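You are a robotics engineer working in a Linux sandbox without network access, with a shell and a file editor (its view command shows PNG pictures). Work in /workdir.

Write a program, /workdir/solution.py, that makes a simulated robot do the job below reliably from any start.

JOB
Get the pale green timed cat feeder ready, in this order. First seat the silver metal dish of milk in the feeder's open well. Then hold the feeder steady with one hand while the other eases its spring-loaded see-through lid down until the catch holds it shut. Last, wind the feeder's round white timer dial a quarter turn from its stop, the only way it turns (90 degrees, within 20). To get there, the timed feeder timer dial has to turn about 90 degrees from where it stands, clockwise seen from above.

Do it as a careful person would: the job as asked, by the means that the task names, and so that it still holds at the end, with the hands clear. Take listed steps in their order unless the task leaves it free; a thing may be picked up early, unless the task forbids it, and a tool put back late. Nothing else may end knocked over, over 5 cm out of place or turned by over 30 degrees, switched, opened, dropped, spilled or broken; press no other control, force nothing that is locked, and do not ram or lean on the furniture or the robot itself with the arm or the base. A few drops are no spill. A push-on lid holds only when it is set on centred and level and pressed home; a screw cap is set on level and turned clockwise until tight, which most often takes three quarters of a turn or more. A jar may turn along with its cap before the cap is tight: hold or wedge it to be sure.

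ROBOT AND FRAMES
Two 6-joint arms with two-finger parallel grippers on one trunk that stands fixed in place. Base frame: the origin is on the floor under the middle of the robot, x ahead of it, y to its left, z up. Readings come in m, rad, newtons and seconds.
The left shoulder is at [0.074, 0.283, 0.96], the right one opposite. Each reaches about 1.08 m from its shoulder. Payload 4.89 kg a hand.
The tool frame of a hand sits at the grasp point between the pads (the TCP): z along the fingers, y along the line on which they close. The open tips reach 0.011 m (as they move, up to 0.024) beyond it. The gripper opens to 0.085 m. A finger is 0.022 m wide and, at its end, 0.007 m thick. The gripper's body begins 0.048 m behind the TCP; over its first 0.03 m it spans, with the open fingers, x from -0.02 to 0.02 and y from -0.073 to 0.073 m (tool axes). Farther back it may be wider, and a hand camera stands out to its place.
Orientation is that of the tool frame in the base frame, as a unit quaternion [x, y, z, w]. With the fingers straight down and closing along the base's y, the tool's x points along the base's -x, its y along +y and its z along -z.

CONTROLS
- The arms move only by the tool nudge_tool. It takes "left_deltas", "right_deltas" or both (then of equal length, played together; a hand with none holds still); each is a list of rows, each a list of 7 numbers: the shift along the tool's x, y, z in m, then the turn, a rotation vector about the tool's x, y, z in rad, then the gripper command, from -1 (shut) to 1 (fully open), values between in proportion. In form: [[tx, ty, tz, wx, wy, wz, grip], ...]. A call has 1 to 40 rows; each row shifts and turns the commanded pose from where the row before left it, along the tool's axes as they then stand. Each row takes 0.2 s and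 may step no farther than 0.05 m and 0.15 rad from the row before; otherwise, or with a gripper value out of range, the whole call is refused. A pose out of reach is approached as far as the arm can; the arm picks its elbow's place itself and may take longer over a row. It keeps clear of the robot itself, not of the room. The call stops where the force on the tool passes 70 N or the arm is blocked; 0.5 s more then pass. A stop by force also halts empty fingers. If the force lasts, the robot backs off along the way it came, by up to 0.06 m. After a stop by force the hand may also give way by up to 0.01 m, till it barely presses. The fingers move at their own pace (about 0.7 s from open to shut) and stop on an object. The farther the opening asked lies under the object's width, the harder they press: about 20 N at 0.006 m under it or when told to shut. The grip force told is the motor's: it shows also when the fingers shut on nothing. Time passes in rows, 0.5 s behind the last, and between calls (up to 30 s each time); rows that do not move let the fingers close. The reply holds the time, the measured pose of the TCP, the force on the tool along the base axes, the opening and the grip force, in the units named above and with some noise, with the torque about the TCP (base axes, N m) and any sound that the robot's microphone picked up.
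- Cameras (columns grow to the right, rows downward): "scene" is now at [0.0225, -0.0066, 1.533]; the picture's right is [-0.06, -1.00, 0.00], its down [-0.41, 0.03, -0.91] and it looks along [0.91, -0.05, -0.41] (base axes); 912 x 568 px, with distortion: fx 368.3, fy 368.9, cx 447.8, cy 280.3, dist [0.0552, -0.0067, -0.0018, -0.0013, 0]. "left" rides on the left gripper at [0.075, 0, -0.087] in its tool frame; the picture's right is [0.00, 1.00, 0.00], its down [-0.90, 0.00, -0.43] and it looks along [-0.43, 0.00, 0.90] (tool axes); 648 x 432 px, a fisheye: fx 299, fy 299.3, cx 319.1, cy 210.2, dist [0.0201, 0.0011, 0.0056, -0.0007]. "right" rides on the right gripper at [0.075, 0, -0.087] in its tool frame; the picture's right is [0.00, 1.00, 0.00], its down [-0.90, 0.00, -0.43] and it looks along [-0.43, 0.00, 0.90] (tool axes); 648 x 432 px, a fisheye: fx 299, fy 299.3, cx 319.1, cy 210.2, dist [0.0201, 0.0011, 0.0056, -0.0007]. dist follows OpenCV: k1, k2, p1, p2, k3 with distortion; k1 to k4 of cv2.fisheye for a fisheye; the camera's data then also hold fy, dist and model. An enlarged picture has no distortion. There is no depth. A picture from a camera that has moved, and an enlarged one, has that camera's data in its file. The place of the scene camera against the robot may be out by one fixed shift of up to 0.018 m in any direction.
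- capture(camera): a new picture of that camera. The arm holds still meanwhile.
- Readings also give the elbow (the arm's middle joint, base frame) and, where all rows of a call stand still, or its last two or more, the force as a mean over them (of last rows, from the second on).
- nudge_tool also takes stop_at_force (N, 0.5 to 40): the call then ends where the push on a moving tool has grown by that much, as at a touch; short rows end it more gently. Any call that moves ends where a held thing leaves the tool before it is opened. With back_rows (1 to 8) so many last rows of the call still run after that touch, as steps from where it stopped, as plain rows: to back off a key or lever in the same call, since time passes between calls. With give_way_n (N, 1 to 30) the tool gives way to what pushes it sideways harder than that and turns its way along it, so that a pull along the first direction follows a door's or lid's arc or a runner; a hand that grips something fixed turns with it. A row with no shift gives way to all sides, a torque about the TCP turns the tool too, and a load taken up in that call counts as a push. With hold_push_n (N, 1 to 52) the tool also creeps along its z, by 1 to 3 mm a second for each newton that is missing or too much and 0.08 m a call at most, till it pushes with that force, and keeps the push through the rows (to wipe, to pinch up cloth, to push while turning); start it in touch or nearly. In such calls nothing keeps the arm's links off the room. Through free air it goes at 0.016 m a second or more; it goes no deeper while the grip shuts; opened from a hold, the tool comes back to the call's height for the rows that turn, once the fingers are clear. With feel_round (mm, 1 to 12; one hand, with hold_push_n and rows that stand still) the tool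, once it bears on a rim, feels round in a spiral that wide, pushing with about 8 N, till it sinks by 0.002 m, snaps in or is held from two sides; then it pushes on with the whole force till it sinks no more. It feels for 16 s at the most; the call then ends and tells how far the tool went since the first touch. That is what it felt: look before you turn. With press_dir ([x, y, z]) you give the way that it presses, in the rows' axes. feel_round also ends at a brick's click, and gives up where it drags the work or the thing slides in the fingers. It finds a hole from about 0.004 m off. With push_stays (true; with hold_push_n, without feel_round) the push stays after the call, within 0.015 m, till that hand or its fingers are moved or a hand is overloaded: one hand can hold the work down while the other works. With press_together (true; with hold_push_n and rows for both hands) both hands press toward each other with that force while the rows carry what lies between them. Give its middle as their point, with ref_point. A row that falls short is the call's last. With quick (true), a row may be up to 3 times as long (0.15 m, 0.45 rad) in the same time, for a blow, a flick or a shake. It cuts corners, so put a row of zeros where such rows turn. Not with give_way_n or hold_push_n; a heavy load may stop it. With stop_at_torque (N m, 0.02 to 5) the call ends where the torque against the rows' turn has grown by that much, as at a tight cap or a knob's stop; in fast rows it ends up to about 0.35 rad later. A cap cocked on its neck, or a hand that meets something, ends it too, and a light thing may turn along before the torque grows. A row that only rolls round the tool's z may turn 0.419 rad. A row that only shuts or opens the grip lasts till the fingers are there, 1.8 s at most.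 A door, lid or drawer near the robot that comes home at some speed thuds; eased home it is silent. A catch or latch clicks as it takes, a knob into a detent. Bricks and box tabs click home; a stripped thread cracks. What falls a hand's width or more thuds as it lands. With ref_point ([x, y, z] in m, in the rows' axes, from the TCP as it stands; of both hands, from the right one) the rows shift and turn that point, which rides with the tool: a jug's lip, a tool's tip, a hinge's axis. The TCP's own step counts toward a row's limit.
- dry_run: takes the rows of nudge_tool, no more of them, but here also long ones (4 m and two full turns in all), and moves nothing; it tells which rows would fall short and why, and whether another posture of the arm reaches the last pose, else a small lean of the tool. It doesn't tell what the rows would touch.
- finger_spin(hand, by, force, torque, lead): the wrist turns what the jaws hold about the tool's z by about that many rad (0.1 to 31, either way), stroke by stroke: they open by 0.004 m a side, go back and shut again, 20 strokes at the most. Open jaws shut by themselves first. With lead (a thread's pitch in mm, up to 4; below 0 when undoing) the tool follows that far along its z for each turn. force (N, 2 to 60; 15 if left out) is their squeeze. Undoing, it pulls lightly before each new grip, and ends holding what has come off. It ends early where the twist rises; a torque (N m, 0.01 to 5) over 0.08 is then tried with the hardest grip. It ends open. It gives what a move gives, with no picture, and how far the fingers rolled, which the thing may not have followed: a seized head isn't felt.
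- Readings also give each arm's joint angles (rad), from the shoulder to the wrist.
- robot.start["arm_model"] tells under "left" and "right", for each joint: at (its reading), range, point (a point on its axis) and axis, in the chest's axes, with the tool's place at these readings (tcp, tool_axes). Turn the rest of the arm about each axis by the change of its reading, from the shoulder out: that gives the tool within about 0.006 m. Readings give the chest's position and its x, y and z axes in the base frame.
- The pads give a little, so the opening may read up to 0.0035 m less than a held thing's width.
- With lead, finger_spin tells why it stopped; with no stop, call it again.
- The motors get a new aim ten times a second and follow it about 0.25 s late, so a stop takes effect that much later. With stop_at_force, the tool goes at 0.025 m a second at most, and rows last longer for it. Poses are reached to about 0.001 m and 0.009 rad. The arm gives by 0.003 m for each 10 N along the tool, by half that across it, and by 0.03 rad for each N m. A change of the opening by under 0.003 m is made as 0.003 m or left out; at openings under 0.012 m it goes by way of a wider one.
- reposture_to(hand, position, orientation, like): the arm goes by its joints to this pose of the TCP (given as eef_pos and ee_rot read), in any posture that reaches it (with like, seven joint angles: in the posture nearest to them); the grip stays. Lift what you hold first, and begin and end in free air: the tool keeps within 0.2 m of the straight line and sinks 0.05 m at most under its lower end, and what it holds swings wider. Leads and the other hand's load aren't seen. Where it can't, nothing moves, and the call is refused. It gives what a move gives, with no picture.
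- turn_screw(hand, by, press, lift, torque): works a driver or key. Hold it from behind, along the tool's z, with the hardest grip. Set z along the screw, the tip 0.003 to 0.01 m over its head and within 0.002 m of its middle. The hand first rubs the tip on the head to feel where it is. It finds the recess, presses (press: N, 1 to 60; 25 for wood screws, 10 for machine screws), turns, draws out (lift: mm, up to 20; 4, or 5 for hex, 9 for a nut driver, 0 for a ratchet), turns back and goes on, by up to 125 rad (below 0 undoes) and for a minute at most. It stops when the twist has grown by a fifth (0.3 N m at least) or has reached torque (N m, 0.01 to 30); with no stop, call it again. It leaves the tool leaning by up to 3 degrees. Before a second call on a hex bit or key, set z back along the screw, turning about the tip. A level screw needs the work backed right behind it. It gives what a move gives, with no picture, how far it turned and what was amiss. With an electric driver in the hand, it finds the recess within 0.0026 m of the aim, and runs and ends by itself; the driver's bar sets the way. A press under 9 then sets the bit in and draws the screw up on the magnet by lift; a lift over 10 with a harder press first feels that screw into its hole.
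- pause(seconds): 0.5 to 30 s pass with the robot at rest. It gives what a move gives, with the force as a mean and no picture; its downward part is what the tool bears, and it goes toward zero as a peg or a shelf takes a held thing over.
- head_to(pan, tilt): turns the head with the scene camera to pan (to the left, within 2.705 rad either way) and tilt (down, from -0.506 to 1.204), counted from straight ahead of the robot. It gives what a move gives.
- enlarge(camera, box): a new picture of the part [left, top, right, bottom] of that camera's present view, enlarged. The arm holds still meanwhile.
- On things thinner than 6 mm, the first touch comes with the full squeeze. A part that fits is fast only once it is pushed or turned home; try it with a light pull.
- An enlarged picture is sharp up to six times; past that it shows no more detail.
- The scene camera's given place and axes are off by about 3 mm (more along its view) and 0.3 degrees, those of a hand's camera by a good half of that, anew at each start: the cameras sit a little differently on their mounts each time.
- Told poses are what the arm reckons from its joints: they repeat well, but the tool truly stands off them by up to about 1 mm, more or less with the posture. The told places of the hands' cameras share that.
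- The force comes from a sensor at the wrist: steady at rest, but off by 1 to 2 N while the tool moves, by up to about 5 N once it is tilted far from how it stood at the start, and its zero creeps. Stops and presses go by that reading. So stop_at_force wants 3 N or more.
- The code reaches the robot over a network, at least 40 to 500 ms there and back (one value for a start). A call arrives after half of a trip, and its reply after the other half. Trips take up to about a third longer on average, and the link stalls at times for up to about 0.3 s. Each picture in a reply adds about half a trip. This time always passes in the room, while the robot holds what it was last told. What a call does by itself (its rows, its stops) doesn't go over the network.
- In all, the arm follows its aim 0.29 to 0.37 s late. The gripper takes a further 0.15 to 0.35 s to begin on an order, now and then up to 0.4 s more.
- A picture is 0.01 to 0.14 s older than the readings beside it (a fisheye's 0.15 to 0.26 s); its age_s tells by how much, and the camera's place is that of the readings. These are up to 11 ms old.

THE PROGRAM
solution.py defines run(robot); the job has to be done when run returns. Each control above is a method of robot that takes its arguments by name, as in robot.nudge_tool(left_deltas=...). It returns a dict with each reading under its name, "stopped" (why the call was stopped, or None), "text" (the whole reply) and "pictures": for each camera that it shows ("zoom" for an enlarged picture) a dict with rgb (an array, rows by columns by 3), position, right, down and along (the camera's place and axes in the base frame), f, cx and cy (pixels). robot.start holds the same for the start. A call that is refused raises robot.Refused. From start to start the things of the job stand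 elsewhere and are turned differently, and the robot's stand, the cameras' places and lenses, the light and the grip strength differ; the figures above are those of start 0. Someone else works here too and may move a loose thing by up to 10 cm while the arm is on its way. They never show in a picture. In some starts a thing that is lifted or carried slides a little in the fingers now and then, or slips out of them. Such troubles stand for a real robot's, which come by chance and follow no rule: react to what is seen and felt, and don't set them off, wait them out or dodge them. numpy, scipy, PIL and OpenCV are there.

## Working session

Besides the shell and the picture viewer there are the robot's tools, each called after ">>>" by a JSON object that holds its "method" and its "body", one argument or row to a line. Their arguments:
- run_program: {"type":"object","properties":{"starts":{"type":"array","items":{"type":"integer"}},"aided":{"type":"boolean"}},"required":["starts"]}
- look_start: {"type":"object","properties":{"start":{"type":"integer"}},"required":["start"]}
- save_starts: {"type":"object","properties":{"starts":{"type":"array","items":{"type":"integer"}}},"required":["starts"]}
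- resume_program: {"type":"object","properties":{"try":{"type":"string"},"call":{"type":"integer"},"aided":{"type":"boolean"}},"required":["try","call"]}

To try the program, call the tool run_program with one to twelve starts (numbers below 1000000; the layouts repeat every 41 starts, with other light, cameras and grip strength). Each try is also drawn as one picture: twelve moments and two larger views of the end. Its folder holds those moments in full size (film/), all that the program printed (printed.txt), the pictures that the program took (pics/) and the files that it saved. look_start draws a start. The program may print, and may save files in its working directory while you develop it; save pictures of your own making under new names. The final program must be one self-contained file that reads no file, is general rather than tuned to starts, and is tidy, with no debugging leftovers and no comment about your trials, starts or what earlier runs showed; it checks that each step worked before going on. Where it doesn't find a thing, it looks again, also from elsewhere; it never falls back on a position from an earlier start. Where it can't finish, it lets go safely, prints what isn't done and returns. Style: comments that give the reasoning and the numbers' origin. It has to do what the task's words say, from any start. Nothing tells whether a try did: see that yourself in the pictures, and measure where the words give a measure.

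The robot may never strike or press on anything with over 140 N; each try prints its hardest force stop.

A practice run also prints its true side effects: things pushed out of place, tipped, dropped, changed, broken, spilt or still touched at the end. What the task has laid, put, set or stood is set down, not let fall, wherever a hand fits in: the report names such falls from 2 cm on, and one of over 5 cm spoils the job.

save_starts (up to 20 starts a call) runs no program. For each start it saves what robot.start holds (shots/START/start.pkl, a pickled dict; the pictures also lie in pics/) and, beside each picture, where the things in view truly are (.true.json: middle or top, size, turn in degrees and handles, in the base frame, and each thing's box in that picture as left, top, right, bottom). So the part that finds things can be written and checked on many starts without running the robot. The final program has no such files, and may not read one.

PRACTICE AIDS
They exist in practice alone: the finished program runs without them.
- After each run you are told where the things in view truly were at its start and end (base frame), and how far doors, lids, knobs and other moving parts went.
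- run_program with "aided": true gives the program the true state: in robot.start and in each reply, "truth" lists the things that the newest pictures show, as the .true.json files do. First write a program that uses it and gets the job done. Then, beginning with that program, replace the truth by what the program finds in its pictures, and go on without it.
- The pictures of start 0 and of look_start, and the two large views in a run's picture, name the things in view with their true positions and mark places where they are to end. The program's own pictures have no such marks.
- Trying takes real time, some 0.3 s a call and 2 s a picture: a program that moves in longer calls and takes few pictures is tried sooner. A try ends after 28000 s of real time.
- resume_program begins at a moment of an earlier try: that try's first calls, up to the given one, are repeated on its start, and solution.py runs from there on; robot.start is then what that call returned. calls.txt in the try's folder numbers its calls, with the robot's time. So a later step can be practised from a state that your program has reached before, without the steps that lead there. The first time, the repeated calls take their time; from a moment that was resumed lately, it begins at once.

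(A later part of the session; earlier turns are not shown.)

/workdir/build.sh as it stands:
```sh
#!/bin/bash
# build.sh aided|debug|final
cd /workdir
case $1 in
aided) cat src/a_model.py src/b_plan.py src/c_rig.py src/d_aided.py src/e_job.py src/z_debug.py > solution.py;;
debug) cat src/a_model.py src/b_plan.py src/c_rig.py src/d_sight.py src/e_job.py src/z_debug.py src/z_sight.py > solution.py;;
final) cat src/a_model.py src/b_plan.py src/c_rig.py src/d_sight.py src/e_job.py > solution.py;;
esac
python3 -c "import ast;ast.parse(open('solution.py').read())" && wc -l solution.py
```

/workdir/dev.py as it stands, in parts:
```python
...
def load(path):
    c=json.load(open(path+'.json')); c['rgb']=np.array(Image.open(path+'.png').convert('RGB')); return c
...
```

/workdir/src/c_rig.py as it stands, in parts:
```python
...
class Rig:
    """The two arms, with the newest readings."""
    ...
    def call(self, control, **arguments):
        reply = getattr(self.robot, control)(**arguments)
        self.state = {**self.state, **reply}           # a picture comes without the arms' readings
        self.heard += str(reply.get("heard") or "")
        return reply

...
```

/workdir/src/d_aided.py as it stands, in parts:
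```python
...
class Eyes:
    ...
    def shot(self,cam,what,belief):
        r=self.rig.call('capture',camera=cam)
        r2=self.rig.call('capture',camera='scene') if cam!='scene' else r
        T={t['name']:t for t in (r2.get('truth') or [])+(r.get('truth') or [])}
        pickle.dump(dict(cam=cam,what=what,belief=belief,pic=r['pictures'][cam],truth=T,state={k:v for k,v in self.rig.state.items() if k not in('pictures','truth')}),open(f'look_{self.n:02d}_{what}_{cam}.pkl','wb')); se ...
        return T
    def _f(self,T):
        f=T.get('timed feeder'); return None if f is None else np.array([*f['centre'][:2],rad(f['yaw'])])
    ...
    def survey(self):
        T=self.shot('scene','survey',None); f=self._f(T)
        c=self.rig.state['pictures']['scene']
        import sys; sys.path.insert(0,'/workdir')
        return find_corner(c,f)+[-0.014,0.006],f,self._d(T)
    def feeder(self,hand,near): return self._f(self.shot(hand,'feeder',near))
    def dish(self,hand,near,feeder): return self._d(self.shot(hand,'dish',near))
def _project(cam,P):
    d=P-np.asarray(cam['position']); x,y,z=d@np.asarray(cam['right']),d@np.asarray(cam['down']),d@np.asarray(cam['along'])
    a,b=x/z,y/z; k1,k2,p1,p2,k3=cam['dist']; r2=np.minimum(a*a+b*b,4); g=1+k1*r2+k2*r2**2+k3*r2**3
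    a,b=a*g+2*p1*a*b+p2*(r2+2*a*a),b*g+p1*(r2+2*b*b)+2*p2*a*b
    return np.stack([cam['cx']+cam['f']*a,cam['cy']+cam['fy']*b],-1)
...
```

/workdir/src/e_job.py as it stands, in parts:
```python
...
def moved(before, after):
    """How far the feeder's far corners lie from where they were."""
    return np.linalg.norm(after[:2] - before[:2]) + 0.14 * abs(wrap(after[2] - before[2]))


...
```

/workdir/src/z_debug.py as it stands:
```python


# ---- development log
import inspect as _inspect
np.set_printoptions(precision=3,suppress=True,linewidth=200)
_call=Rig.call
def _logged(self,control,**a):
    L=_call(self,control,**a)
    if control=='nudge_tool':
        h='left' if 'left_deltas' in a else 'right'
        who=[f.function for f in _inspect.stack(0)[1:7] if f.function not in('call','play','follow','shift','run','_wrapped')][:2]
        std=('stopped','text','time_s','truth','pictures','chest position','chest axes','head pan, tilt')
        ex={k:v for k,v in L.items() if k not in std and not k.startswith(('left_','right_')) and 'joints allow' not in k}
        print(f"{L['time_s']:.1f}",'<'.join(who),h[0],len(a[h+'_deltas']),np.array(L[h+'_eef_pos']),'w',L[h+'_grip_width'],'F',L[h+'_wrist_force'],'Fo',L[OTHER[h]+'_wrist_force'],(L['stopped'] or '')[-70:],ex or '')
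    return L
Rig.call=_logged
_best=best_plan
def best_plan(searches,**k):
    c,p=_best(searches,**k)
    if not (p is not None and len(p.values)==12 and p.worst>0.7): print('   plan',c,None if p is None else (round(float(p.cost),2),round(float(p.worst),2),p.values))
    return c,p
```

>>> {"method": "run_program", "body": {
  "starts": [1],
  "aided": true
}}

```text
start 1: the program ran to its end; ended at 107 s after 54 calls; force stops 0; side effects: none; picture: runs/009_start1/film.png
truly, at the start (base frame, m): feeder dish middle [0.895, -0.011, 0.838], turned -90.0 degrees; timed feeder well top [0.906, 0.221, 0.811], turned -84.0 degrees; timed feeder middle [0.866, 0.217, 0.83], turned -84.0 degrees; timed feeder lid middle [1.007, 0.231, 0.942], turned to 105.0 degrees (shut 0.0, open 105.0); timed feeder timer dial middle [0.78, 0.243, 0.872], turned to 0.0 degrees (shut 0.0, open 240.0); timed feeder catch key middle [0.792, 0.158, 0.863], slid to -0.0 (shut 0.0, open 0.002)
truly, at the end (base frame, m): feeder dish middle [0.909, 0.215, 0.831], turned -87.0 degrees; timed feeder well top [0.906, 0.219, 0.811], turned -85.0 degrees; timed feeder middle [0.866, 0.215, 0.83], turned -85.0 degrees; timed feeder lid middle [0.908, 0.218, 0.865], turned to -0.0 degrees (shut 0.0, open 105.0); timed feeder timer dial middle [0.78, 0.242, 0.872], turned to 94.3 degrees (shut 0.0, open 240.0); timed feeder catch key middle [0.791, 0.157, 0.863], slid to -0.0 (shut 0.0, open 0.002); food scale middle [0.877, -0.011, 0.809], turned -90.0 degrees; food scale tare button middle [0.791, -0.066, 0.819], slid to -0.0 (shut 0.0, open 0.002); kibble jar middle [1.087, -0.05, 0.87], turned -90.0 degrees
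truly, parts that move: timed feeder lid turns from 0 (shut) to 105 (open) degrees: 105 at the start, -0 to 105 on the way, -0 at the end; timed feeder timer dial turns from 0 (shut) to 240 (open) degrees: 0 at the start, 0 to 100.2 on the way, 94.3 at the end; timed feeder catch key slides from 0 (shut) to 2 (open) mm: -0 at the start, -0 to -0 on the way, -0 at the end; food scale tare button slides from 0 (shut) to 2 (open) mm: -0 at the start, -0 to -0 on the way, -0 at the end; left cat cabinet door turns from 0 (shut) to 105 (open) degrees: 0 at the start, 0 to 0 on the way, 0 at the end
0.0128 F [0.2, -2.0, 0.1] Fo [1.6, -0.1, 0.3]  
50.5 set_jaw<travel r 1 [ 0.45 -0.4   1.15] w 0.0 F [1.4, 0.1, 0.1] Fo [0.3, -1.6, 0.1]  
56.2 travel<hold_feeder r 25 [0.749 0.269 0.921] w 0.0 F [2.3, -1.1, 0.4] Fo [0.5, -1.7, 0.4]  
58.1 hold_feeder<shut_lid r 4 [0.748 0.269 0.895] w 0.0 F [3.2, -1.0, -0.2] Fo [0.4, -1.8, 0.4]  
60.9 hold_feeder<shut_lid r 15 [0.75  0.269 0.882] w 0.0 F [3.3, -0.9, 1.9] Fo [0.3, -1.7, 0.7] ommanded pose now lies on the row's line, as far along as the tool got {'stopped in row 11 (right hand)': "the force on the tool changed by as much as was asked; the commanded pose now lies on the row's line, as far along as the tool got"}
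62.6 hold_feeder<shut_lid r 5 [0.749 0.269 0.881] w 0.0 F [2.5, -1.4, 8.4] Fo [0.2, -1.4, 0.6]  
64.0 set_jaw<travel l 1 [0.449 0.398 1.15 ] w 0.0 F [0.4, -1.8, 0.5] Fo [2.3, -1.5, 8.5]  
68.3 travel<ease_lid l 18 [1.013 0.367 1.014] w 0.0 F [0.1, -0.9, -0.8] Fo [1.6, -1.1, 8.4]  
72.2 ease_lid<shut_lid l 16 [1.036 0.32  0.966] w 0.0 F [0.2, -0.2, -0.6] Fo [2.7, -1.2, 8.1]  
76.1 ease_lid<shut_lid l 16 [0.889 0.247 0.898] w 0.0 F [0.4, -0.4, -0.2] Fo [4.4, -1.1, 8.3]  {'heard': 'click'}
78.4 ease_lid<shut_lid l 9 [0.889 0.245 0.892] w 0.0 F [0.7, -1.0, 2.1] Fo [4.9, -1.7, 8.1] ommanded pose now lies on the row's line, as far along as the tool got {'stopped in row 8 (left hand)': "the force on the tool changed by as much as was asked; the commanded pose now lies on the row's line, as far along as the tool got"}
79.9 ease_lid<shut_lid l 4 [0.89  0.244 0.93 ] w 0.0 F [0.2, -1.2, -1.1] Fo [5.0, -1.5, 8.1]  
83.8 travel<park l 16 [0.451 0.399 1.151] w 0.0 F [0.2, -1.9, 0.1] Fo [5.7, -2.5, 8.0]  
85.4 shut_lid<<module> r 4 [0.749 0.269 0.916] w 0.0 F [2.8, -1.0, -0.2] Fo [0.1, -2.0, 0.0]  
   plan left (0.0, 1.1, array([-0.874,  0.   ]))
91.3 travel<park r 25 [ 0.453 -0.4    1.152] w 0.0 F [2.8, -0.7, 0.8] Fo [-0.1, -1.3, 0.1]  
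94.8 travel<take_dial l 13 [0.78  0.244 0.941] w 0.0461 F [-0.6, 0.3, 0.2] Fo [2.1, 0.3, 0.9]  
96.6 take_dial<wind_dial l 3 [0.78  0.242 0.921] w 0.0461 F [-0.5, 0.6, -0.1] Fo [2.2, 0.4, 0.9]  
98.7 take_dial<wind_dial l 7 [0.78  0.243 0.892] w 0.0461 F [-0.4, -0.4, 0.3] Fo [2.0, 0.3, 0.8]  
100.8 set_jaw<take_dial l 1 [0.78  0.243 0.892] w 0.0275 F [-1.4, -1.0, 0.4] Fo [2.0, 0.3, 0.6]  
104.3 wind_dial<<module> l 14 [0.781 0.242 0.892] w 0.0275 F [0.6, -1.1, 3.3] Fo [2.2, 0.2, 1.0]  
107.0 wind_dial<<module> l 4 [0.781 0.242 0.94 ] w 0.0461 F [-0.5, 0.0, 0.0] Fo [2.2, 0.4, 0.9]
```

View /workdir/runs/009_start1/film.png

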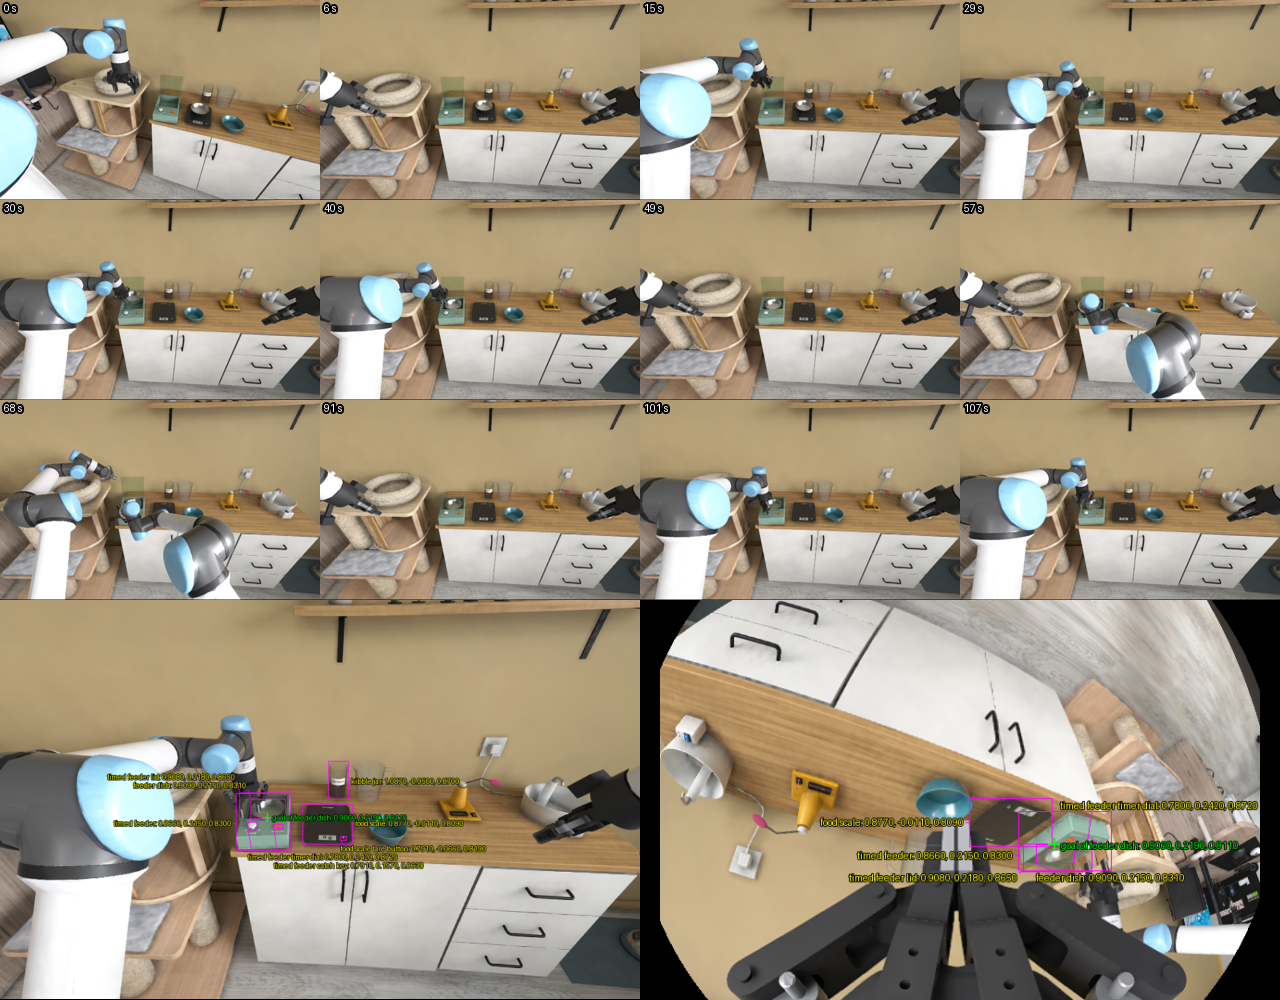

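```bash
cd /workdir && head -24 runs/009_start1/printed.txt | cut -c1-170; ls runs/009_start1 runs/009_start1/pics
```

```text
2.1 travel<park l 7 [0.45 0.4  1.15] w 0.0851 F [1.3, -1.9, -0.2] Fo [0.4, 0.2, 0.6]  
4.2 travel<park r 7 [ 0.45 -0.4   1.15] w 0.0851 F [1.1, -0.7, 0.7] Fo [0.9, -1.8, -0.3]  
   dish [0.895, -0.011, 0.838] 0
9.2 travel<view l 13 [0.811 0.23  1.063] w 0.0851 F [-0.7, -1.4, 0.9] Fo [1.4, -0.1, 1.2]  
   plan ('left', 1, 0) (0.84, 0.7, array([ 2.267,  2.314, -0.068,  0.081,  0.053,  0.013, -0.022,  0.002, -0.076]))
15.2 set_jaw<travel l 1 [0.811 0.229 1.062] w 0.0304 F [-0.2, -1.6, 1.1] Fo [1.5, -0.4, 1.5]  
17.7 travel<take_dish l 9 [0.838 0.049 0.926] w 0.0304 F [0.3, -0.1, -0.3] Fo [2.0, 0.0, 0.7]  
   dish [0.895, -0.011, 0.838] 0
19.7 take_dish<seat_dish l 4 [0.844 0.044 0.897] w 0.0304 F [-0.2, -0.5, -0.2] Fo [2.3, 0.1, 0.5]  
22.4 take_dish<seat_dish l 10 [0.855 0.037 0.859] w 0.0304 F [-0.2, -1.3, 0.4] Fo [2.1, 0.0, 0.7]  
23.9 set_jaw<take_dish l 1 [0.855 0.037 0.859] w 0.0029 F [0.1, -0.6, 0.1] Fo [2.2, 0.0, 0.7]  
25.4 carry_dish<seat_dish l 4 [0.854 0.037 0.881] w 0.0029 F [-0.6, -1.3, -1.6] Fo [2.4, 0.1, 1.0]  
28.9 carry_dish<seat_dish l 14 [0.865 0.264 0.924] w 0.0029 F [0.0, -1.6, -1.2] Fo [2.0, -0.1, 1.1]  
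   dish [0.908, 0.22, 0.905] 2
31.0 lower_dish<seat_dish l 2 [0.866 0.263 0.924] w 0.0029 F [-0.3, -1.4, -0.9] Fo [1.9, -0.1, 1.0]  
34.5 lower_dish<seat_dish l 14 [0.866 0.263 0.862] w 0.0029 F [0.1, -1.2, -0.7] Fo [1.8, -0.1, 0.9]  
36.6 lower_dish<seat_dish l 16 [0.866 0.263 0.856] w 0.0029 F [0.0, -1.1, 0.4] Fo [1.9, -0.2, 1.0] ommanded pose now lies on the row's line, as far along as the tool got 
37.9 set_jaw<release_dish l 1 [0.866 0.263 0.856] w 0.0128 F [-0.1, -0.6, 0.1] Fo [2.1, -0.2, 0.9]  
39.6 back_off<release_dish l 5 [0.848 0.275 0.923] w 0.0128 F [0.2, -0.8, 0.2] Fo [1.9, -0.1, 0.6]  
   dish [0.909, 0.218, 0.831] 0
   plan right (0.23, 0.84, array([-0.07 , -0.101,  0.644,  0.828,  1.454,  2.186, -0.073,  0.111, -1.08 ,  0.83 ,  1.294,  0.056, -0.019,  0.168, -0.387, -0.12 ]))
48.5 travel<park l 15 [0.449 0.398 1.149] w 0.0128 F [0.2, -2.0, 0.1] Fo [1.6, -0.1, 0.3]  
50.5 set_jaw<travel r 1 [ 0.45 -0.4   1.15] w 0.0 F [1.4, 0.1, 0.1] Fo [0.3, -1.6, 0.1]  
56.2 travel<hold_feeder r 25 [0.749 0.269 0.921] w 0.0 F [2.3, -1.1, 0.4] Fo [0.5, -1.7, 0.4]  
runs/009_start1:
calls.txt
film
film.png
look_00_survey_scene.pkl
look_01_feeder_left.pkl
look_02_dish_left.pkl
look_03_feeder_left.pkl
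look_04_dish_left.pkl
look_05_feeder_left.pkl
look_06_dish_left.pkl
look_07_feeder_right.pkl
look_08_feeder_left.pkl
pics
printed.txt
solution.py

runs/009_start1/pics:
000_left.json
000_left.png
000_right.json
000_right.png
000_scene.json
000_scene.png
005_scene.json
005_scene.png
007_left.json
007_left.png
008_scene.json
008_scene.png
012_left.json
012_left.png
013_scene.json
013_scene.png
021_left.json
021_left.png
022_scene.json
022_scene.png
023_left.json
023_left.png
024_scene.json
024_scene.png
031_left.json
031_left.png
032_scene.json
032_scene.png
033_left.json
033_left.png
034_scene.json
034_scene.png
040_right.json
040_right.png
041_scene.json
041_scene.png
060_left.json
060_left.png
061_scene.json
061_scene.png
```

```bash
cd /workdir && for f in $(ls runs/00[4-7]*/pics/*zoom*.json | head -3); do cat $f; echo; python3 -c "from PIL import Image;print(Image.open('${f%.json}.png').size)"; done; grep -h enlarge runs/00[4-7]*/calls.txt | head -3
python3 - <<'E'
s=open('src/d_aided.py').read()
s=s.replace("""        r2=self.rig.call('capture',camera='scene') if cam!='scene' else r
""","""        if cam=='scene': self.scene=r['pictures']['scene']
        c=np.array([0.88,0,0.85]) if belief is None else np.r_[belief[:2],0.85]
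        uv=_project(self.scene,c+np.array([[i,j,k] for i in(-1,1) for j in(-1,1) for k in(-1,1)])*([0.25,0.4,0.05] if belief is None else [0.2,0.22,0.05]))
        r2=self.rig.call('enlarge',camera='scene',box=[int(v) for v in (*uv.min(0),*uv.max(0))])
""")
s=s.replace("pic=r['pictures'][cam],","pic=r['pictures'][cam],zoom=r2['pictures']['zoom'],")
s=s.replace("c=self.rig.state['pictures']['scene']","c=self.scene")
s=s.replace("""    def feeder(self,hand,near): return self._f(self.shot(hand,'feeder',near))
""","""    def feeder(self,hand,near):
        f=self._f(self.shot(hand,'feeder',near))
        if f is not None and moved(f,near)>0.004: print('   FEEDER MOVED',near,f)
        return f
""")
open('src/d_aided.py','w').write(s)
s=open('src/z_debug.py').read()
s=s.replace("""(L['stopped'] or '')[-70:],ex or '')""","""('TOUCH' if 'as much as was asked' in (L['stopped'] or '') else 'STOP '+L['stopped'] if L['stopped'] else ''),{k:v for k,v in ex.items() if not k.startswith('stopped in')} or '')""")
s=s.replace("""        print(f"{L['time_s']:.1f}",""","""        _log(f"{L['time_s']:.1f}",""")
s=s.replace("_call=Rig.call\n","""_call=Rig.call
import builtins as _b
_file=open('log.txt','w')
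def _log(*a): _b.print(*a,file=_file,flush=True)
def print(*a):
    _log(*a)
    if str(a[0]).startswith('Not done'): _b.print(*a)
""")
open('src/z_debug.py','w').write(s)
E
./build.sh aided
```

```text
{"position": [0.0225, -0.0066, 1.533], "right": [-0.0602, -0.9982, 0.0], "down": [-0.4142, 0.025, -0.9099], "along": [0.9082, -0.0548, -0.4149], "f": 1327.9, "cx": 733.0, "cy": 1.0, "age_s": 0.031}
(912, 572)
{"position": [0.0225, -0.0066, 1.533], "right": [-0.0602, -0.9982, 0.0], "down": [-0.4142, 0.025, -0.9099], "along": [0.9082, -0.0548, -0.4149], "f": 2131.2, "cx": 299.0, "cy": -344.1, "age_s": 0.045}
(912, 572)
{"position": [0.7037, -0.1014, 1.0876], "right": [-0.0003, 1.0, 0.0002], "down": [0.9024, 0.0003, 0.431], "along": [0.431, 0.0003, -0.9024], "f": 893.1, "cx": 320.7, "cy": 359.1, "age_s": 0.233}
(648, 648)
1 0.1 s enlarge
2 0.3 s enlarge
9 9.7 s enlarge
1166 solution.py
```

>>> {"method": "run_program", "body": {
  "starts": [0,2,6,8,21,34],
  "aided": true
}}

```text
start 0: the program ran to its end; ended at 110 s after 55 calls; force stops 0; side effects: none; picture: runs/010_start0/film.png
truly, at the start (base frame, m): feeder dish middle [0.846, -0.1, 0.838], turned -90.0 degrees; timed feeder well top [0.916, 0.218, 0.811], turned -90.0 degrees; timed feeder middle [0.876, 0.218, 0.83], turned -90.0 degrees; timed feeder lid middle [1.018, 0.217, 0.942], turned to 105.0 degrees (shut 0.0, open 105.0); timed feeder timer dial middle [0.793, 0.253, 0.872], turned to 0.0 degrees (shut 0.0, open 240.0)
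truly, at the end (base frame, m): feeder dish middle [0.92, 0.212, 0.831], turned -93.0 degrees; timed feeder well top [0.918, 0.214, 0.811], turned -91.0 degrees; timed feeder middle [0.878, 0.215, 0.83], turned -91.0 degrees; timed feeder lid middle [0.919, 0.214, 0.865], turned to -0.0 degrees (shut 0.0, open 105.0); timed feeder timer dial middle [0.796, 0.252, 0.872], turned to 94.7 degrees (shut 0.0, open 240.0); timed feeder catch key middle [0.797, 0.167, 0.863], slid to -0.0 (shut 0.0, open 0.002); food scale middle [0.828, -0.1, 0.809], turned -90.0 degrees; kibble jar middle [1.087, -0.05, 0.87], turned -90.0 degrees; food scale tare button middle [0.742, -0.155, 0.819], slid to -0.0 (shut 0.0, open 0.002); cat basket middle [0.965, 0.665, 0.947], turned -90.0 degrees
truly, parts that move: timed feeder lid turns from 0 (shut) to 105 (open) degrees: 105 at the start, -0 to 105 on the way, -0 at the end; timed feeder timer dial turns from 0 (shut) to 240 (open) degrees: 0 at the start, 0 to 100.3 on the way, 94.7 at the end; timed feeder catch key slides from 0 (shut) to 2 (open) mm: -0 at the start, -0 to -0 on the way, -0 at the end; food scale tare button slides from 0 (shut) to 2 (open) mm: -0 at the start, -0 to -0 on the way, -0 at the end

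start 2: the program ran to its end; ended at 113 s after 55 calls; force stops 0; side effects: none; picture: runs/010_start2/film.png
truly, at the start (base frame, m): feeder dish middle [0.845, -0.028, 0.838], turned -90.0 degrees; timed feeder well top [1.019, 0.18, 0.811], turned -178.0 degrees; timed feeder middle [1.018, 0.22, 0.83], turned -178.0 degrees; timed feeder lid middle [1.022, 0.078, 0.942], turned to 105.0 degrees (shut 0.0, open 105.0); timed feeder timer dial middle [1.05, 0.304, 0.872], turned to 0.0 degrees (shut 0.0, open 240.0); cat basket middle [0.915, 0.665, 0.947], turned -90.0 degrees
truly, at the end (base frame, m): feeder dish middle [1.022, 0.18, 0.831], turned -86.0 degrees; timed feeder well top [1.019, 0.181, 0.811], turned -178.0 degrees; timed feeder middle [1.018, 0.221, 0.83], turned -178.0 degrees; timed feeder lid middle [1.018, 0.179, 0.865], turned to -0.0 degrees (shut 0.0, open 105.0); timed feeder timer dial middle [1.049, 0.305, 0.872], turned to 94.7 degrees (shut 0.0, open 240.0); timed feeder catch key middle [0.965, 0.299, 0.863], slid to -0.0 (shut 0.0, open 0.002); kibble jar middle [1.037, -0.05, 0.87], turned -90.0 degrees; cat basket middle [0.915, 0.665, 0.947], turned -90.0 degrees; food scale middle [0.827, -0.028, 0.809], turned -90.0 degrees
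truly, parts that move: timed feeder lid turns from 0 (shut) to 105 (open) degrees: 105 at the start, -0 to 105 on the way, -0 at the end; timed feeder timer dial turns from 0 (shut) to 240 (open) degrees: 0 at the start, 0 to 100.9 on the way, 94.7 at the end; timed feeder catch key slides from 0 (shut) to 2 (open) mm: -0 at the start, -0 to -0 on the way, -0 at the end; food scale tare button slides from 0 (shut) to 2 (open) mm: -0 at the start, -0 to -0 on the way, -0 at the end

start 6: the program ran to its end; ended at 117 s after 57 calls; force stops 0; side effects: none; picture: runs/010_start6/film.png
truly, at the start (base frame, m): feeder dish middle [0.89, -0.2, 0.838], turned -90.0 degrees; timed feeder well top [0.931, 0.132, 0.811], turned 48.0 degrees; timed feeder middle [0.961, 0.105, 0.83], turned 48.0 degrees; timed feeder lid middle [0.857, 0.201, 0.942], turned to 105.0 degrees (shut 0.0, open 105.0); timed feeder timer dial middle [0.999, 0.023, 0.872], turned to 0.0 degrees (shut 0.0, open 240.0)
truly, at the end (base frame, m): feeder dish middle [0.934, 0.132, 0.831], turned -78.0 degrees; timed feeder well top [0.932, 0.132, 0.811], turned 48.0 degrees; timed feeder middle [0.962, 0.105, 0.83], turned 48.0 degrees; timed feeder lid middle [0.932, 0.134, 0.865], turned to -0.0 degrees (shut 0.0, open 105.0); timed feeder timer dial middle [1.0, 0.023, 0.872], turned to 96.5 degrees (shut 0.0, open 240.0); timed feeder catch key middle [1.055, 0.088, 0.863], slid to -0.0 (shut 0.0, open 0.002); kibble jar middle [1.037, -0.15, 0.87], turned -90.0 degrees; food scale middle [0.872, -0.2, 0.809], turned -90.0 degrees; food scale tare button middle [0.786, -0.255, 0.819], slid to -0.0 (shut 0.0, open 0.002); water jug middle [1.072, -0.38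, 0.872], turned -90.0 degrees
truly, parts that move: timed feeder lid turns from 0 (shut) to 105 (open) degrees: 105 at the start, -0 to 105 on the way, -0 at the end; timed feeder timer dial turns from 0 (shut) to 240 (open) degrees: 0 at the start, 0 to 102.7 on the way, 96.5 at the end; timed feeder catch key slides from 0 (shut) to 2 (open) mm: -0 at the start, -0 to -0 on the way, -0 at the end; food scale tare button slides from 0 (shut) to 2 (open) mm: -0 at the start, -0 to -0 on the way, -0 at the end

start 8: the program ran to its end; ended at 115 s after 55 calls; force stops 0; side effects: none; picture: runs/010_start8/film.png
truly, at the start (base frame, m): feeder dish middle [0.839, -0.2, 0.838], turned -90.0 degrees; timed feeder well top [0.812, 0.052, 0.811], turned 140.0 degrees; timed feeder middle [0.838, 0.083, 0.83], turned 140.0 degrees; timed feeder lid middle [0.747, -0.025, 0.942], turned to 105.0 degrees (shut 0.0, open 105.0); timed feeder timer dial middle [0.918, 0.124, 0.872], turned to 0.0 degrees (shut 0.0, open 240.0); food scale tare button middle [0.735, -0.255, 0.819], slid to -0.0 (shut 0.0, open 0.002); timed feeder catch key middle [0.851, 0.176, 0.863], slid to -0.0 (shut 0.0, open 0.002); food scale middle [0.821, -0.2, 0.809], turned -90.0 degrees
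truly, at the end (base frame, m): feeder dish middle [0.816, 0.053, 0.831], turned -177.0 degrees; timed feeder well top [0.812, 0.052, 0.811], turned 140.0 degrees; timed feeder middle [0.838, 0.083, 0.83], turned 140.0 degrees; timed feeder lid middle [0.811, 0.052, 0.865], turned to -0.0 degrees (shut 0.0, open 105.0); timed feeder timer dial middle [0.918, 0.124, 0.872], turned to 94.2 degrees (shut 0.0, open 240.0); timed feeder catch key middle [0.851, 0.177, 0.863], slid to -0.0 (shut 0.0, open 0.002); kibble jar middle [1.087, -0.15, 0.87], turned -90.0 degrees; food scale middle [0.821, -0.2, 0.809], turned -90.0 degrees; food scale tare button middle [0.735, -0.255, 0.819], slid to -0.0 (shut 0.0, open 0.002); cat basket middle [0.965, 0.565, 0.947], turned -90.0 degrees
truly, parts that move: timed feeder lid turns from 0 (shut) to 105 (open) degrees: 105 at the start, -0 to 105 on the way, -0 at the end; timed feeder timer dial turns from 0 (shut) to 240 (open) degrees: 0 at the start, 0 to 100.4 on the way, 94.2 at the end; food scale tare button slides from 0 (shut) to 2 (open) mm: -0 at the start, -0 to -0 on the way, -0 at the end; timed feeder catch key slides from 0 (shut) to 2 (open) mm: -0 at the start, -0 to -0 on the way, -0 at the end; spinning cat toy power switch turns from 0 (shut) to 24 (open) degrees: -0 at the start, -0 to -0 on the way, -0 at the end; spinning cat toy arm turns from 0 (shut) to 360 (open) degrees: 0 at the start, 0 to 0 on the way, 0 at the end; left cat cabinet door turns from 0 (shut) to 105 (open) degrees: 0 at the start, 0 to 0 on the way, 0 at the end

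start 21: the program ran to its end; ended at 123 s after 57 calls; force stops 0; side effects: none; picture: runs/010_start21/film.png
truly, at the start (base frame, m): feeder dish middle [0.895, -0.234, 0.838], turned -90.0 degrees; timed feeder well top [0.933, 0.082, 0.811], turned 129.0 degrees; timed feeder middle [0.964, 0.107, 0.83], turned 129.0 degrees; timed feeder lid middle [0.854, 0.018, 0.942], turned to 105.0 degrees (shut 0.0, open 105.0); timed feeder timer dial middle [1.05, 0.132, 0.872], turned to 0.0 degrees (shut 0.0, open 240.0)
truly, at the end (base frame, m): feeder dish middle [0.931, 0.079, 0.831], turned -130.0 degrees; timed feeder well top [0.933, 0.083, 0.811], turned 129.0 degrees; timed feeder middle [0.964, 0.108, 0.83], turned 129.0 degrees; timed feeder lid middle [0.931, 0.083, 0.865], turned to -0.0 degrees (shut 0.0, open 105.0); timed feeder timer dial middle [1.05, 0.133, 0.872], turned to 97.8 degrees (shut 0.0, open 240.0); timed feeder catch key middle [0.994, 0.197, 0.863], slid to -0.0 (shut 0.0, open 0.002); kibble jar middle [1.087, -0.15, 0.87], turned -90.0 degrees; food scale middle [0.877, -0.234, 0.809], turned -90.0 degrees; cat basket middle [0.965, 0.565, 0.947], turned -90.0 degrees
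truly, parts that move: timed feeder lid turns from 0 (shut) to 105 (open) degrees: 105 at the start, -0 to 105 on the way, -0 at the end; timed feeder timer dial turns from 0 (shut) to 240 (open) degrees: 0 at the start, 0 to 103.5 on the way, 97.8 at the end; timed feeder catch key slides from 0 (shut) to 2 (open) mm: -0 at the start, -0 to -0 on the way, -0 at the end; food scale tare button slides from 0 (shut) to 2 (open) mm: -0 at the start, -0 to -0 on the way, -0 at the end

start 34: the program ran to its end; ended at 139 s after 59 calls; force stops 0; side effects: none; picture: runs/010_start34/film.png
truly, at the start (base frame, m): feeder dish middle [0.895, -0.04, 0.838], turned -90.0 degrees; timed feeder well top [0.952, 0.194, 0.811], turned -105.0 degrees; timed feeder middle [0.913, 0.204, 0.83], turned -105.0 degrees; timed feeder lid middle [1.049, 0.166, 0.942], turned to 105.0 degrees (shut 0.0, open 105.0); timed feeder timer dial middle [0.842, 0.26, 0.872], turned to 0.0 degrees (shut 0.0, open 240.0); food scale tare button middle [0.791, -0.095, 0.819], slid to -0.0 (shut 0.0, open 0.002); food bowl middle [0.837, -0.25, 0.821], turned -90.0 degrees
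truly, at the end (base frame, m): feeder dish middle [0.955, 0.195, 0.831], turned -88.0 degrees; timed feeder well top [0.952, 0.193, 0.811], turned -105.0 degrees; timed feeder middle [0.913, 0.203, 0.83], turned -105.0 degrees; timed feeder lid middle [0.953, 0.192, 0.865], turned to -0.0 degrees (shut 0.0, open 105.0); timed feeder timer dial middle [0.842, 0.259, 0.872], turned to 94.4 degrees (shut 0.0, open 240.0); timed feeder catch key middle [0.823, 0.176, 0.863], slid to -0.0 (shut 0.0, open 0.002); food scale middle [0.877, -0.04, 0.809], turned -90.0 degrees; food scale tare button middle [0.791, -0.095, 0.819], slid to -0.0 (shut 0.0, open 0.002); kibble jar middle [1.087, -0.05, 0.87], turned -90.0 degrees; cat basket middle [0.965, 0.665, 0.947], turned -90.0 degrees
truly, parts that move: timed feeder lid turns from 0 (shut) to 105 (open) degrees: 105 at the start, -0 to 105 on the way, -0 at the end; timed feeder timer dial turns from 0 (shut) to 240 (open) degrees: 0 at the start, 0 to 100.4 on the way, 94.4 at the end; food scale tare button slides from 0 (shut) to 2 (open) mm: -0 at the start, -0 to -0 on the way, -0 at the end; timed feeder catch key slides from 0 (shut) to 2 (open) mm: -0 at the start, -0 to -0 on the way, -0 at the end
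```

```bash
cd /workdir && for s in 0 34; do grep -E "lid|lower|dish \[|MOVED" runs/010_start$s/log.txt | cut -c1-150; done; cat > lk.py <<'E'
import sys,pickle,glob,numpy as np,cv2
from PIL import Image,ImageDraw
def grid(ims,out='/workdir/v.png',w=480,h=320,cols=4):
    im=Image.new('RGB',(w*min(cols,len(ims)),h*((len(ims)+cols-1)//cols)))
    for i,(n,a) in enumerate(ims):
        a=Image.fromarray(np.asarray(a,np.uint8)); k=min(w/a.width,h/a.height); a=a.resize((int(a.width*k),int(a.height*k)),Image.LANCZOS)
        ImageDraw.Draw(a).text((3,3),n,fill=(255,255,0)); im.paste(a,((i%cols)*w,(i//cols)*h))
    im.save(out)
if __name__=='__main__':
    fs=[f for p in sys.argv[2:] for f in sorted(glob.glob(p))]
    grid([(f[5:],pickle.load(open(f,'rb'))[sys.argv[1]]['rgb']) for f in fs])
E
python3 lk.py pic 'runs/010_start6/look_0[123578]*' 'runs/010_start21/look_0[123578]*' 'runs/010_start34/look_0[123578]*' 'runs/010_start8/look_0[35]*'
```

```text
   dish [0.846, -0.1, 0.838] 0
   dish [0.846, -0.1, 0.838] 0
   dish [0.917, 0.216, 0.904] 2
33.2 lower_dish<seat_dish l 2 [0.882 0.264 0.923] w 0.0032 F [-0.8, -0.3, -0.7] Fo [-0.7, 0.7, 0.6]  
36.8 lower_dish<seat_dish l 14 [0.882 0.265 0.862] w 0.0032 F [-0.6, -0.4, -0.1] Fo [-0.7, 0.3, 0.7]  
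39.6 lower_dish<seat_dish l 16 [0.882 0.265 0.852] w 0.0032 F [0.0, -0.3, 1.2] Fo [-0.6, 0.3, 0.5] TOUCH 
   dish [0.918, 0.215, 0.831] 0
60.7 hold_feeder<shut_lid r 4 [0.76  0.207 0.896] w 0.0 F [-1.9, 0.3, 1.7] Fo [-0.8, -0.2, -0.4]  
63.5 hold_feeder<shut_lid r 15 [0.76  0.207 0.883] w 0.0 F [-1.9, 0.2, 2.2] Fo [-1.0, -0.1, -0.4] TOUCH 
65.2 hold_feeder<shut_lid r 5 [0.76  0.207 0.883] w 0.0 F [-2.0, -0.7, 8.0] Fo [-0.8, -0.2, -0.4]  
71.1 travel<ease_lid l 19 [1.032 0.347 1.028] w 0.0 F [-0.9, -0.1, 1.1] Fo [-3.2, -0.4, 8.6]  
74.8 ease_lid<shut_lid l 15 [1.066 0.304 0.986] w 0.0 F [-1.4, -0.1, 0.8] Fo [-2.3, -0.8, 8.2]  
79.4 ease_lid<shut_lid l 19 [0.895 0.244 0.896] w 0.0 F [0.2, 0.7, 0.9] Fo [0.8, 0.2, 7.8]  {'heard': 'click'}
81.8 ease_lid<shut_lid l 10 [0.896 0.243 0.889] w 0.0 F [1.4, 0.2, 2.8] Fo [0.8, -0.6, 7.8] TOUCH 
83.4 ease_lid<shut_lid l 4 [0.895 0.24  0.927] w 0.0 F [0.5, -0.1, 1.1] Fo [0.4, -0.6, 7.5]  
88.9 shut_lid<<module> r 4 [0.76  0.207 0.918] w 0.0 F [-2.1, 0.4, 0.4] Fo [-0.9, -0.3, 0.2]  
   FEEDER MOVED [ 0.876  0.218 -1.571] [ 0.878  0.215 -1.588]
   dish [0.895, -0.04, 0.838] 0
   dish [0.895, -0.04, 0.838] 0
   dish [0.954, 0.193, 0.905] 2
32.4 lower_dish<seat_dish l 2 [0.905 0.159 0.924] w 0.0053 F [0.1, -0.7, -0.4] Fo [0.1, 0.5, -0.4]  
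35.9 lower_dish<seat_dish l 14 [0.905 0.159 0.863] w 0.0053 F [0.3, -1.0, 0.3] Fo [0.2, 0.7, -0.2]  
38.8 lower_dish<seat_dish l 16 [0.906 0.159 0.852] w 0.0053 F [0.3, -0.3, 1.7] Fo [0.2, 0.5, -0.1] TOUCH 
   dish [0.955, 0.196, 0.831] 0
71.2 hold_feeder<shut_lid r 4 [0.787 0.182 0.899] w 0.0 F [-0.1, 0.4, 0.0] Fo [0.5, -0.2, 1.2]  
73.7 hold_feeder<shut_lid r 14 [0.786 0.181 0.886] w 0.0 F [-0.5, 0.6, 0.8] Fo [0.4, -0.2, 1.5] TOUCH 
75.4 hold_feeder<shut_lid r 5 [0.786 0.181 0.886] w 0.0 F [-0.6, 0.5, 7.8] Fo [0.6, 0.1, 1.2]  
80.0 travel<draw_lid l 19 [1.029 0.233 1.034] w 0.0852 F [-0.3, -0.5, 2.2] Fo [-0.9, 1.1, 7.9]  
83.8 draw_lid<shut_lid l 15 [1.073 0.221 0.98 ] w 0.0852 F [-0.4, -1.6, 2.1] Fo [-0.7, 0.2, 7.8]  
89.1 draw_lid<shut_lid l 23 [0.971 0.248 0.987] w 0.0852 F [0.4, -0.9, 2.2] Fo [-0.8, 0.4, 8.3]  
91.8 back_off<draw_lid l 5 [0.927 0.26  1.038] w 0.0852 F [0.4, -0.9, 1.8] Fo [-0.9, 0.7, 7.8]  
99.3 travel<ease_lid l 13 [0.998 0.234 1.074] w 0.0 F [0.4, 0.5, 1.7] Fo [-0.6, 0.4, 8.0]  
103.2 ease_lid<shut_lid l 16 [1.026 0.197 1.022] w 0.0 F [0.1, 0.7, 1.8] Fo [-0.7, 0.6, 7.8]  
107.0 ease_lid<shut_lid l 15 [0.91  0.254 0.897] w 0.0 F [0.0, 0.3, 0.8] Fo [-0.9, 0.9, 8.1]  {'heard': 'click'}
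108.9 ease_lid<shut_lid l 9 [0.91  0.255 0.894] w 0.0 F [0.3, 0.1, 1.8] Fo [-0.5, 0.1, 7.9] TOUCH 
110.5 ease_lid<shut_lid l 4 [0.909 0.256 0.93 ] w 0.0 F [0.5, 1.0, 0.4] Fo [-0.3, 0.7, 7.7]  
118.4 shut_lid<<module> r 4 [0.786 0.18  0.92 ] w 0.0 F [-0.1, 0.8, -0.4] Fo [0.7, -0.8, 1.2]  
```

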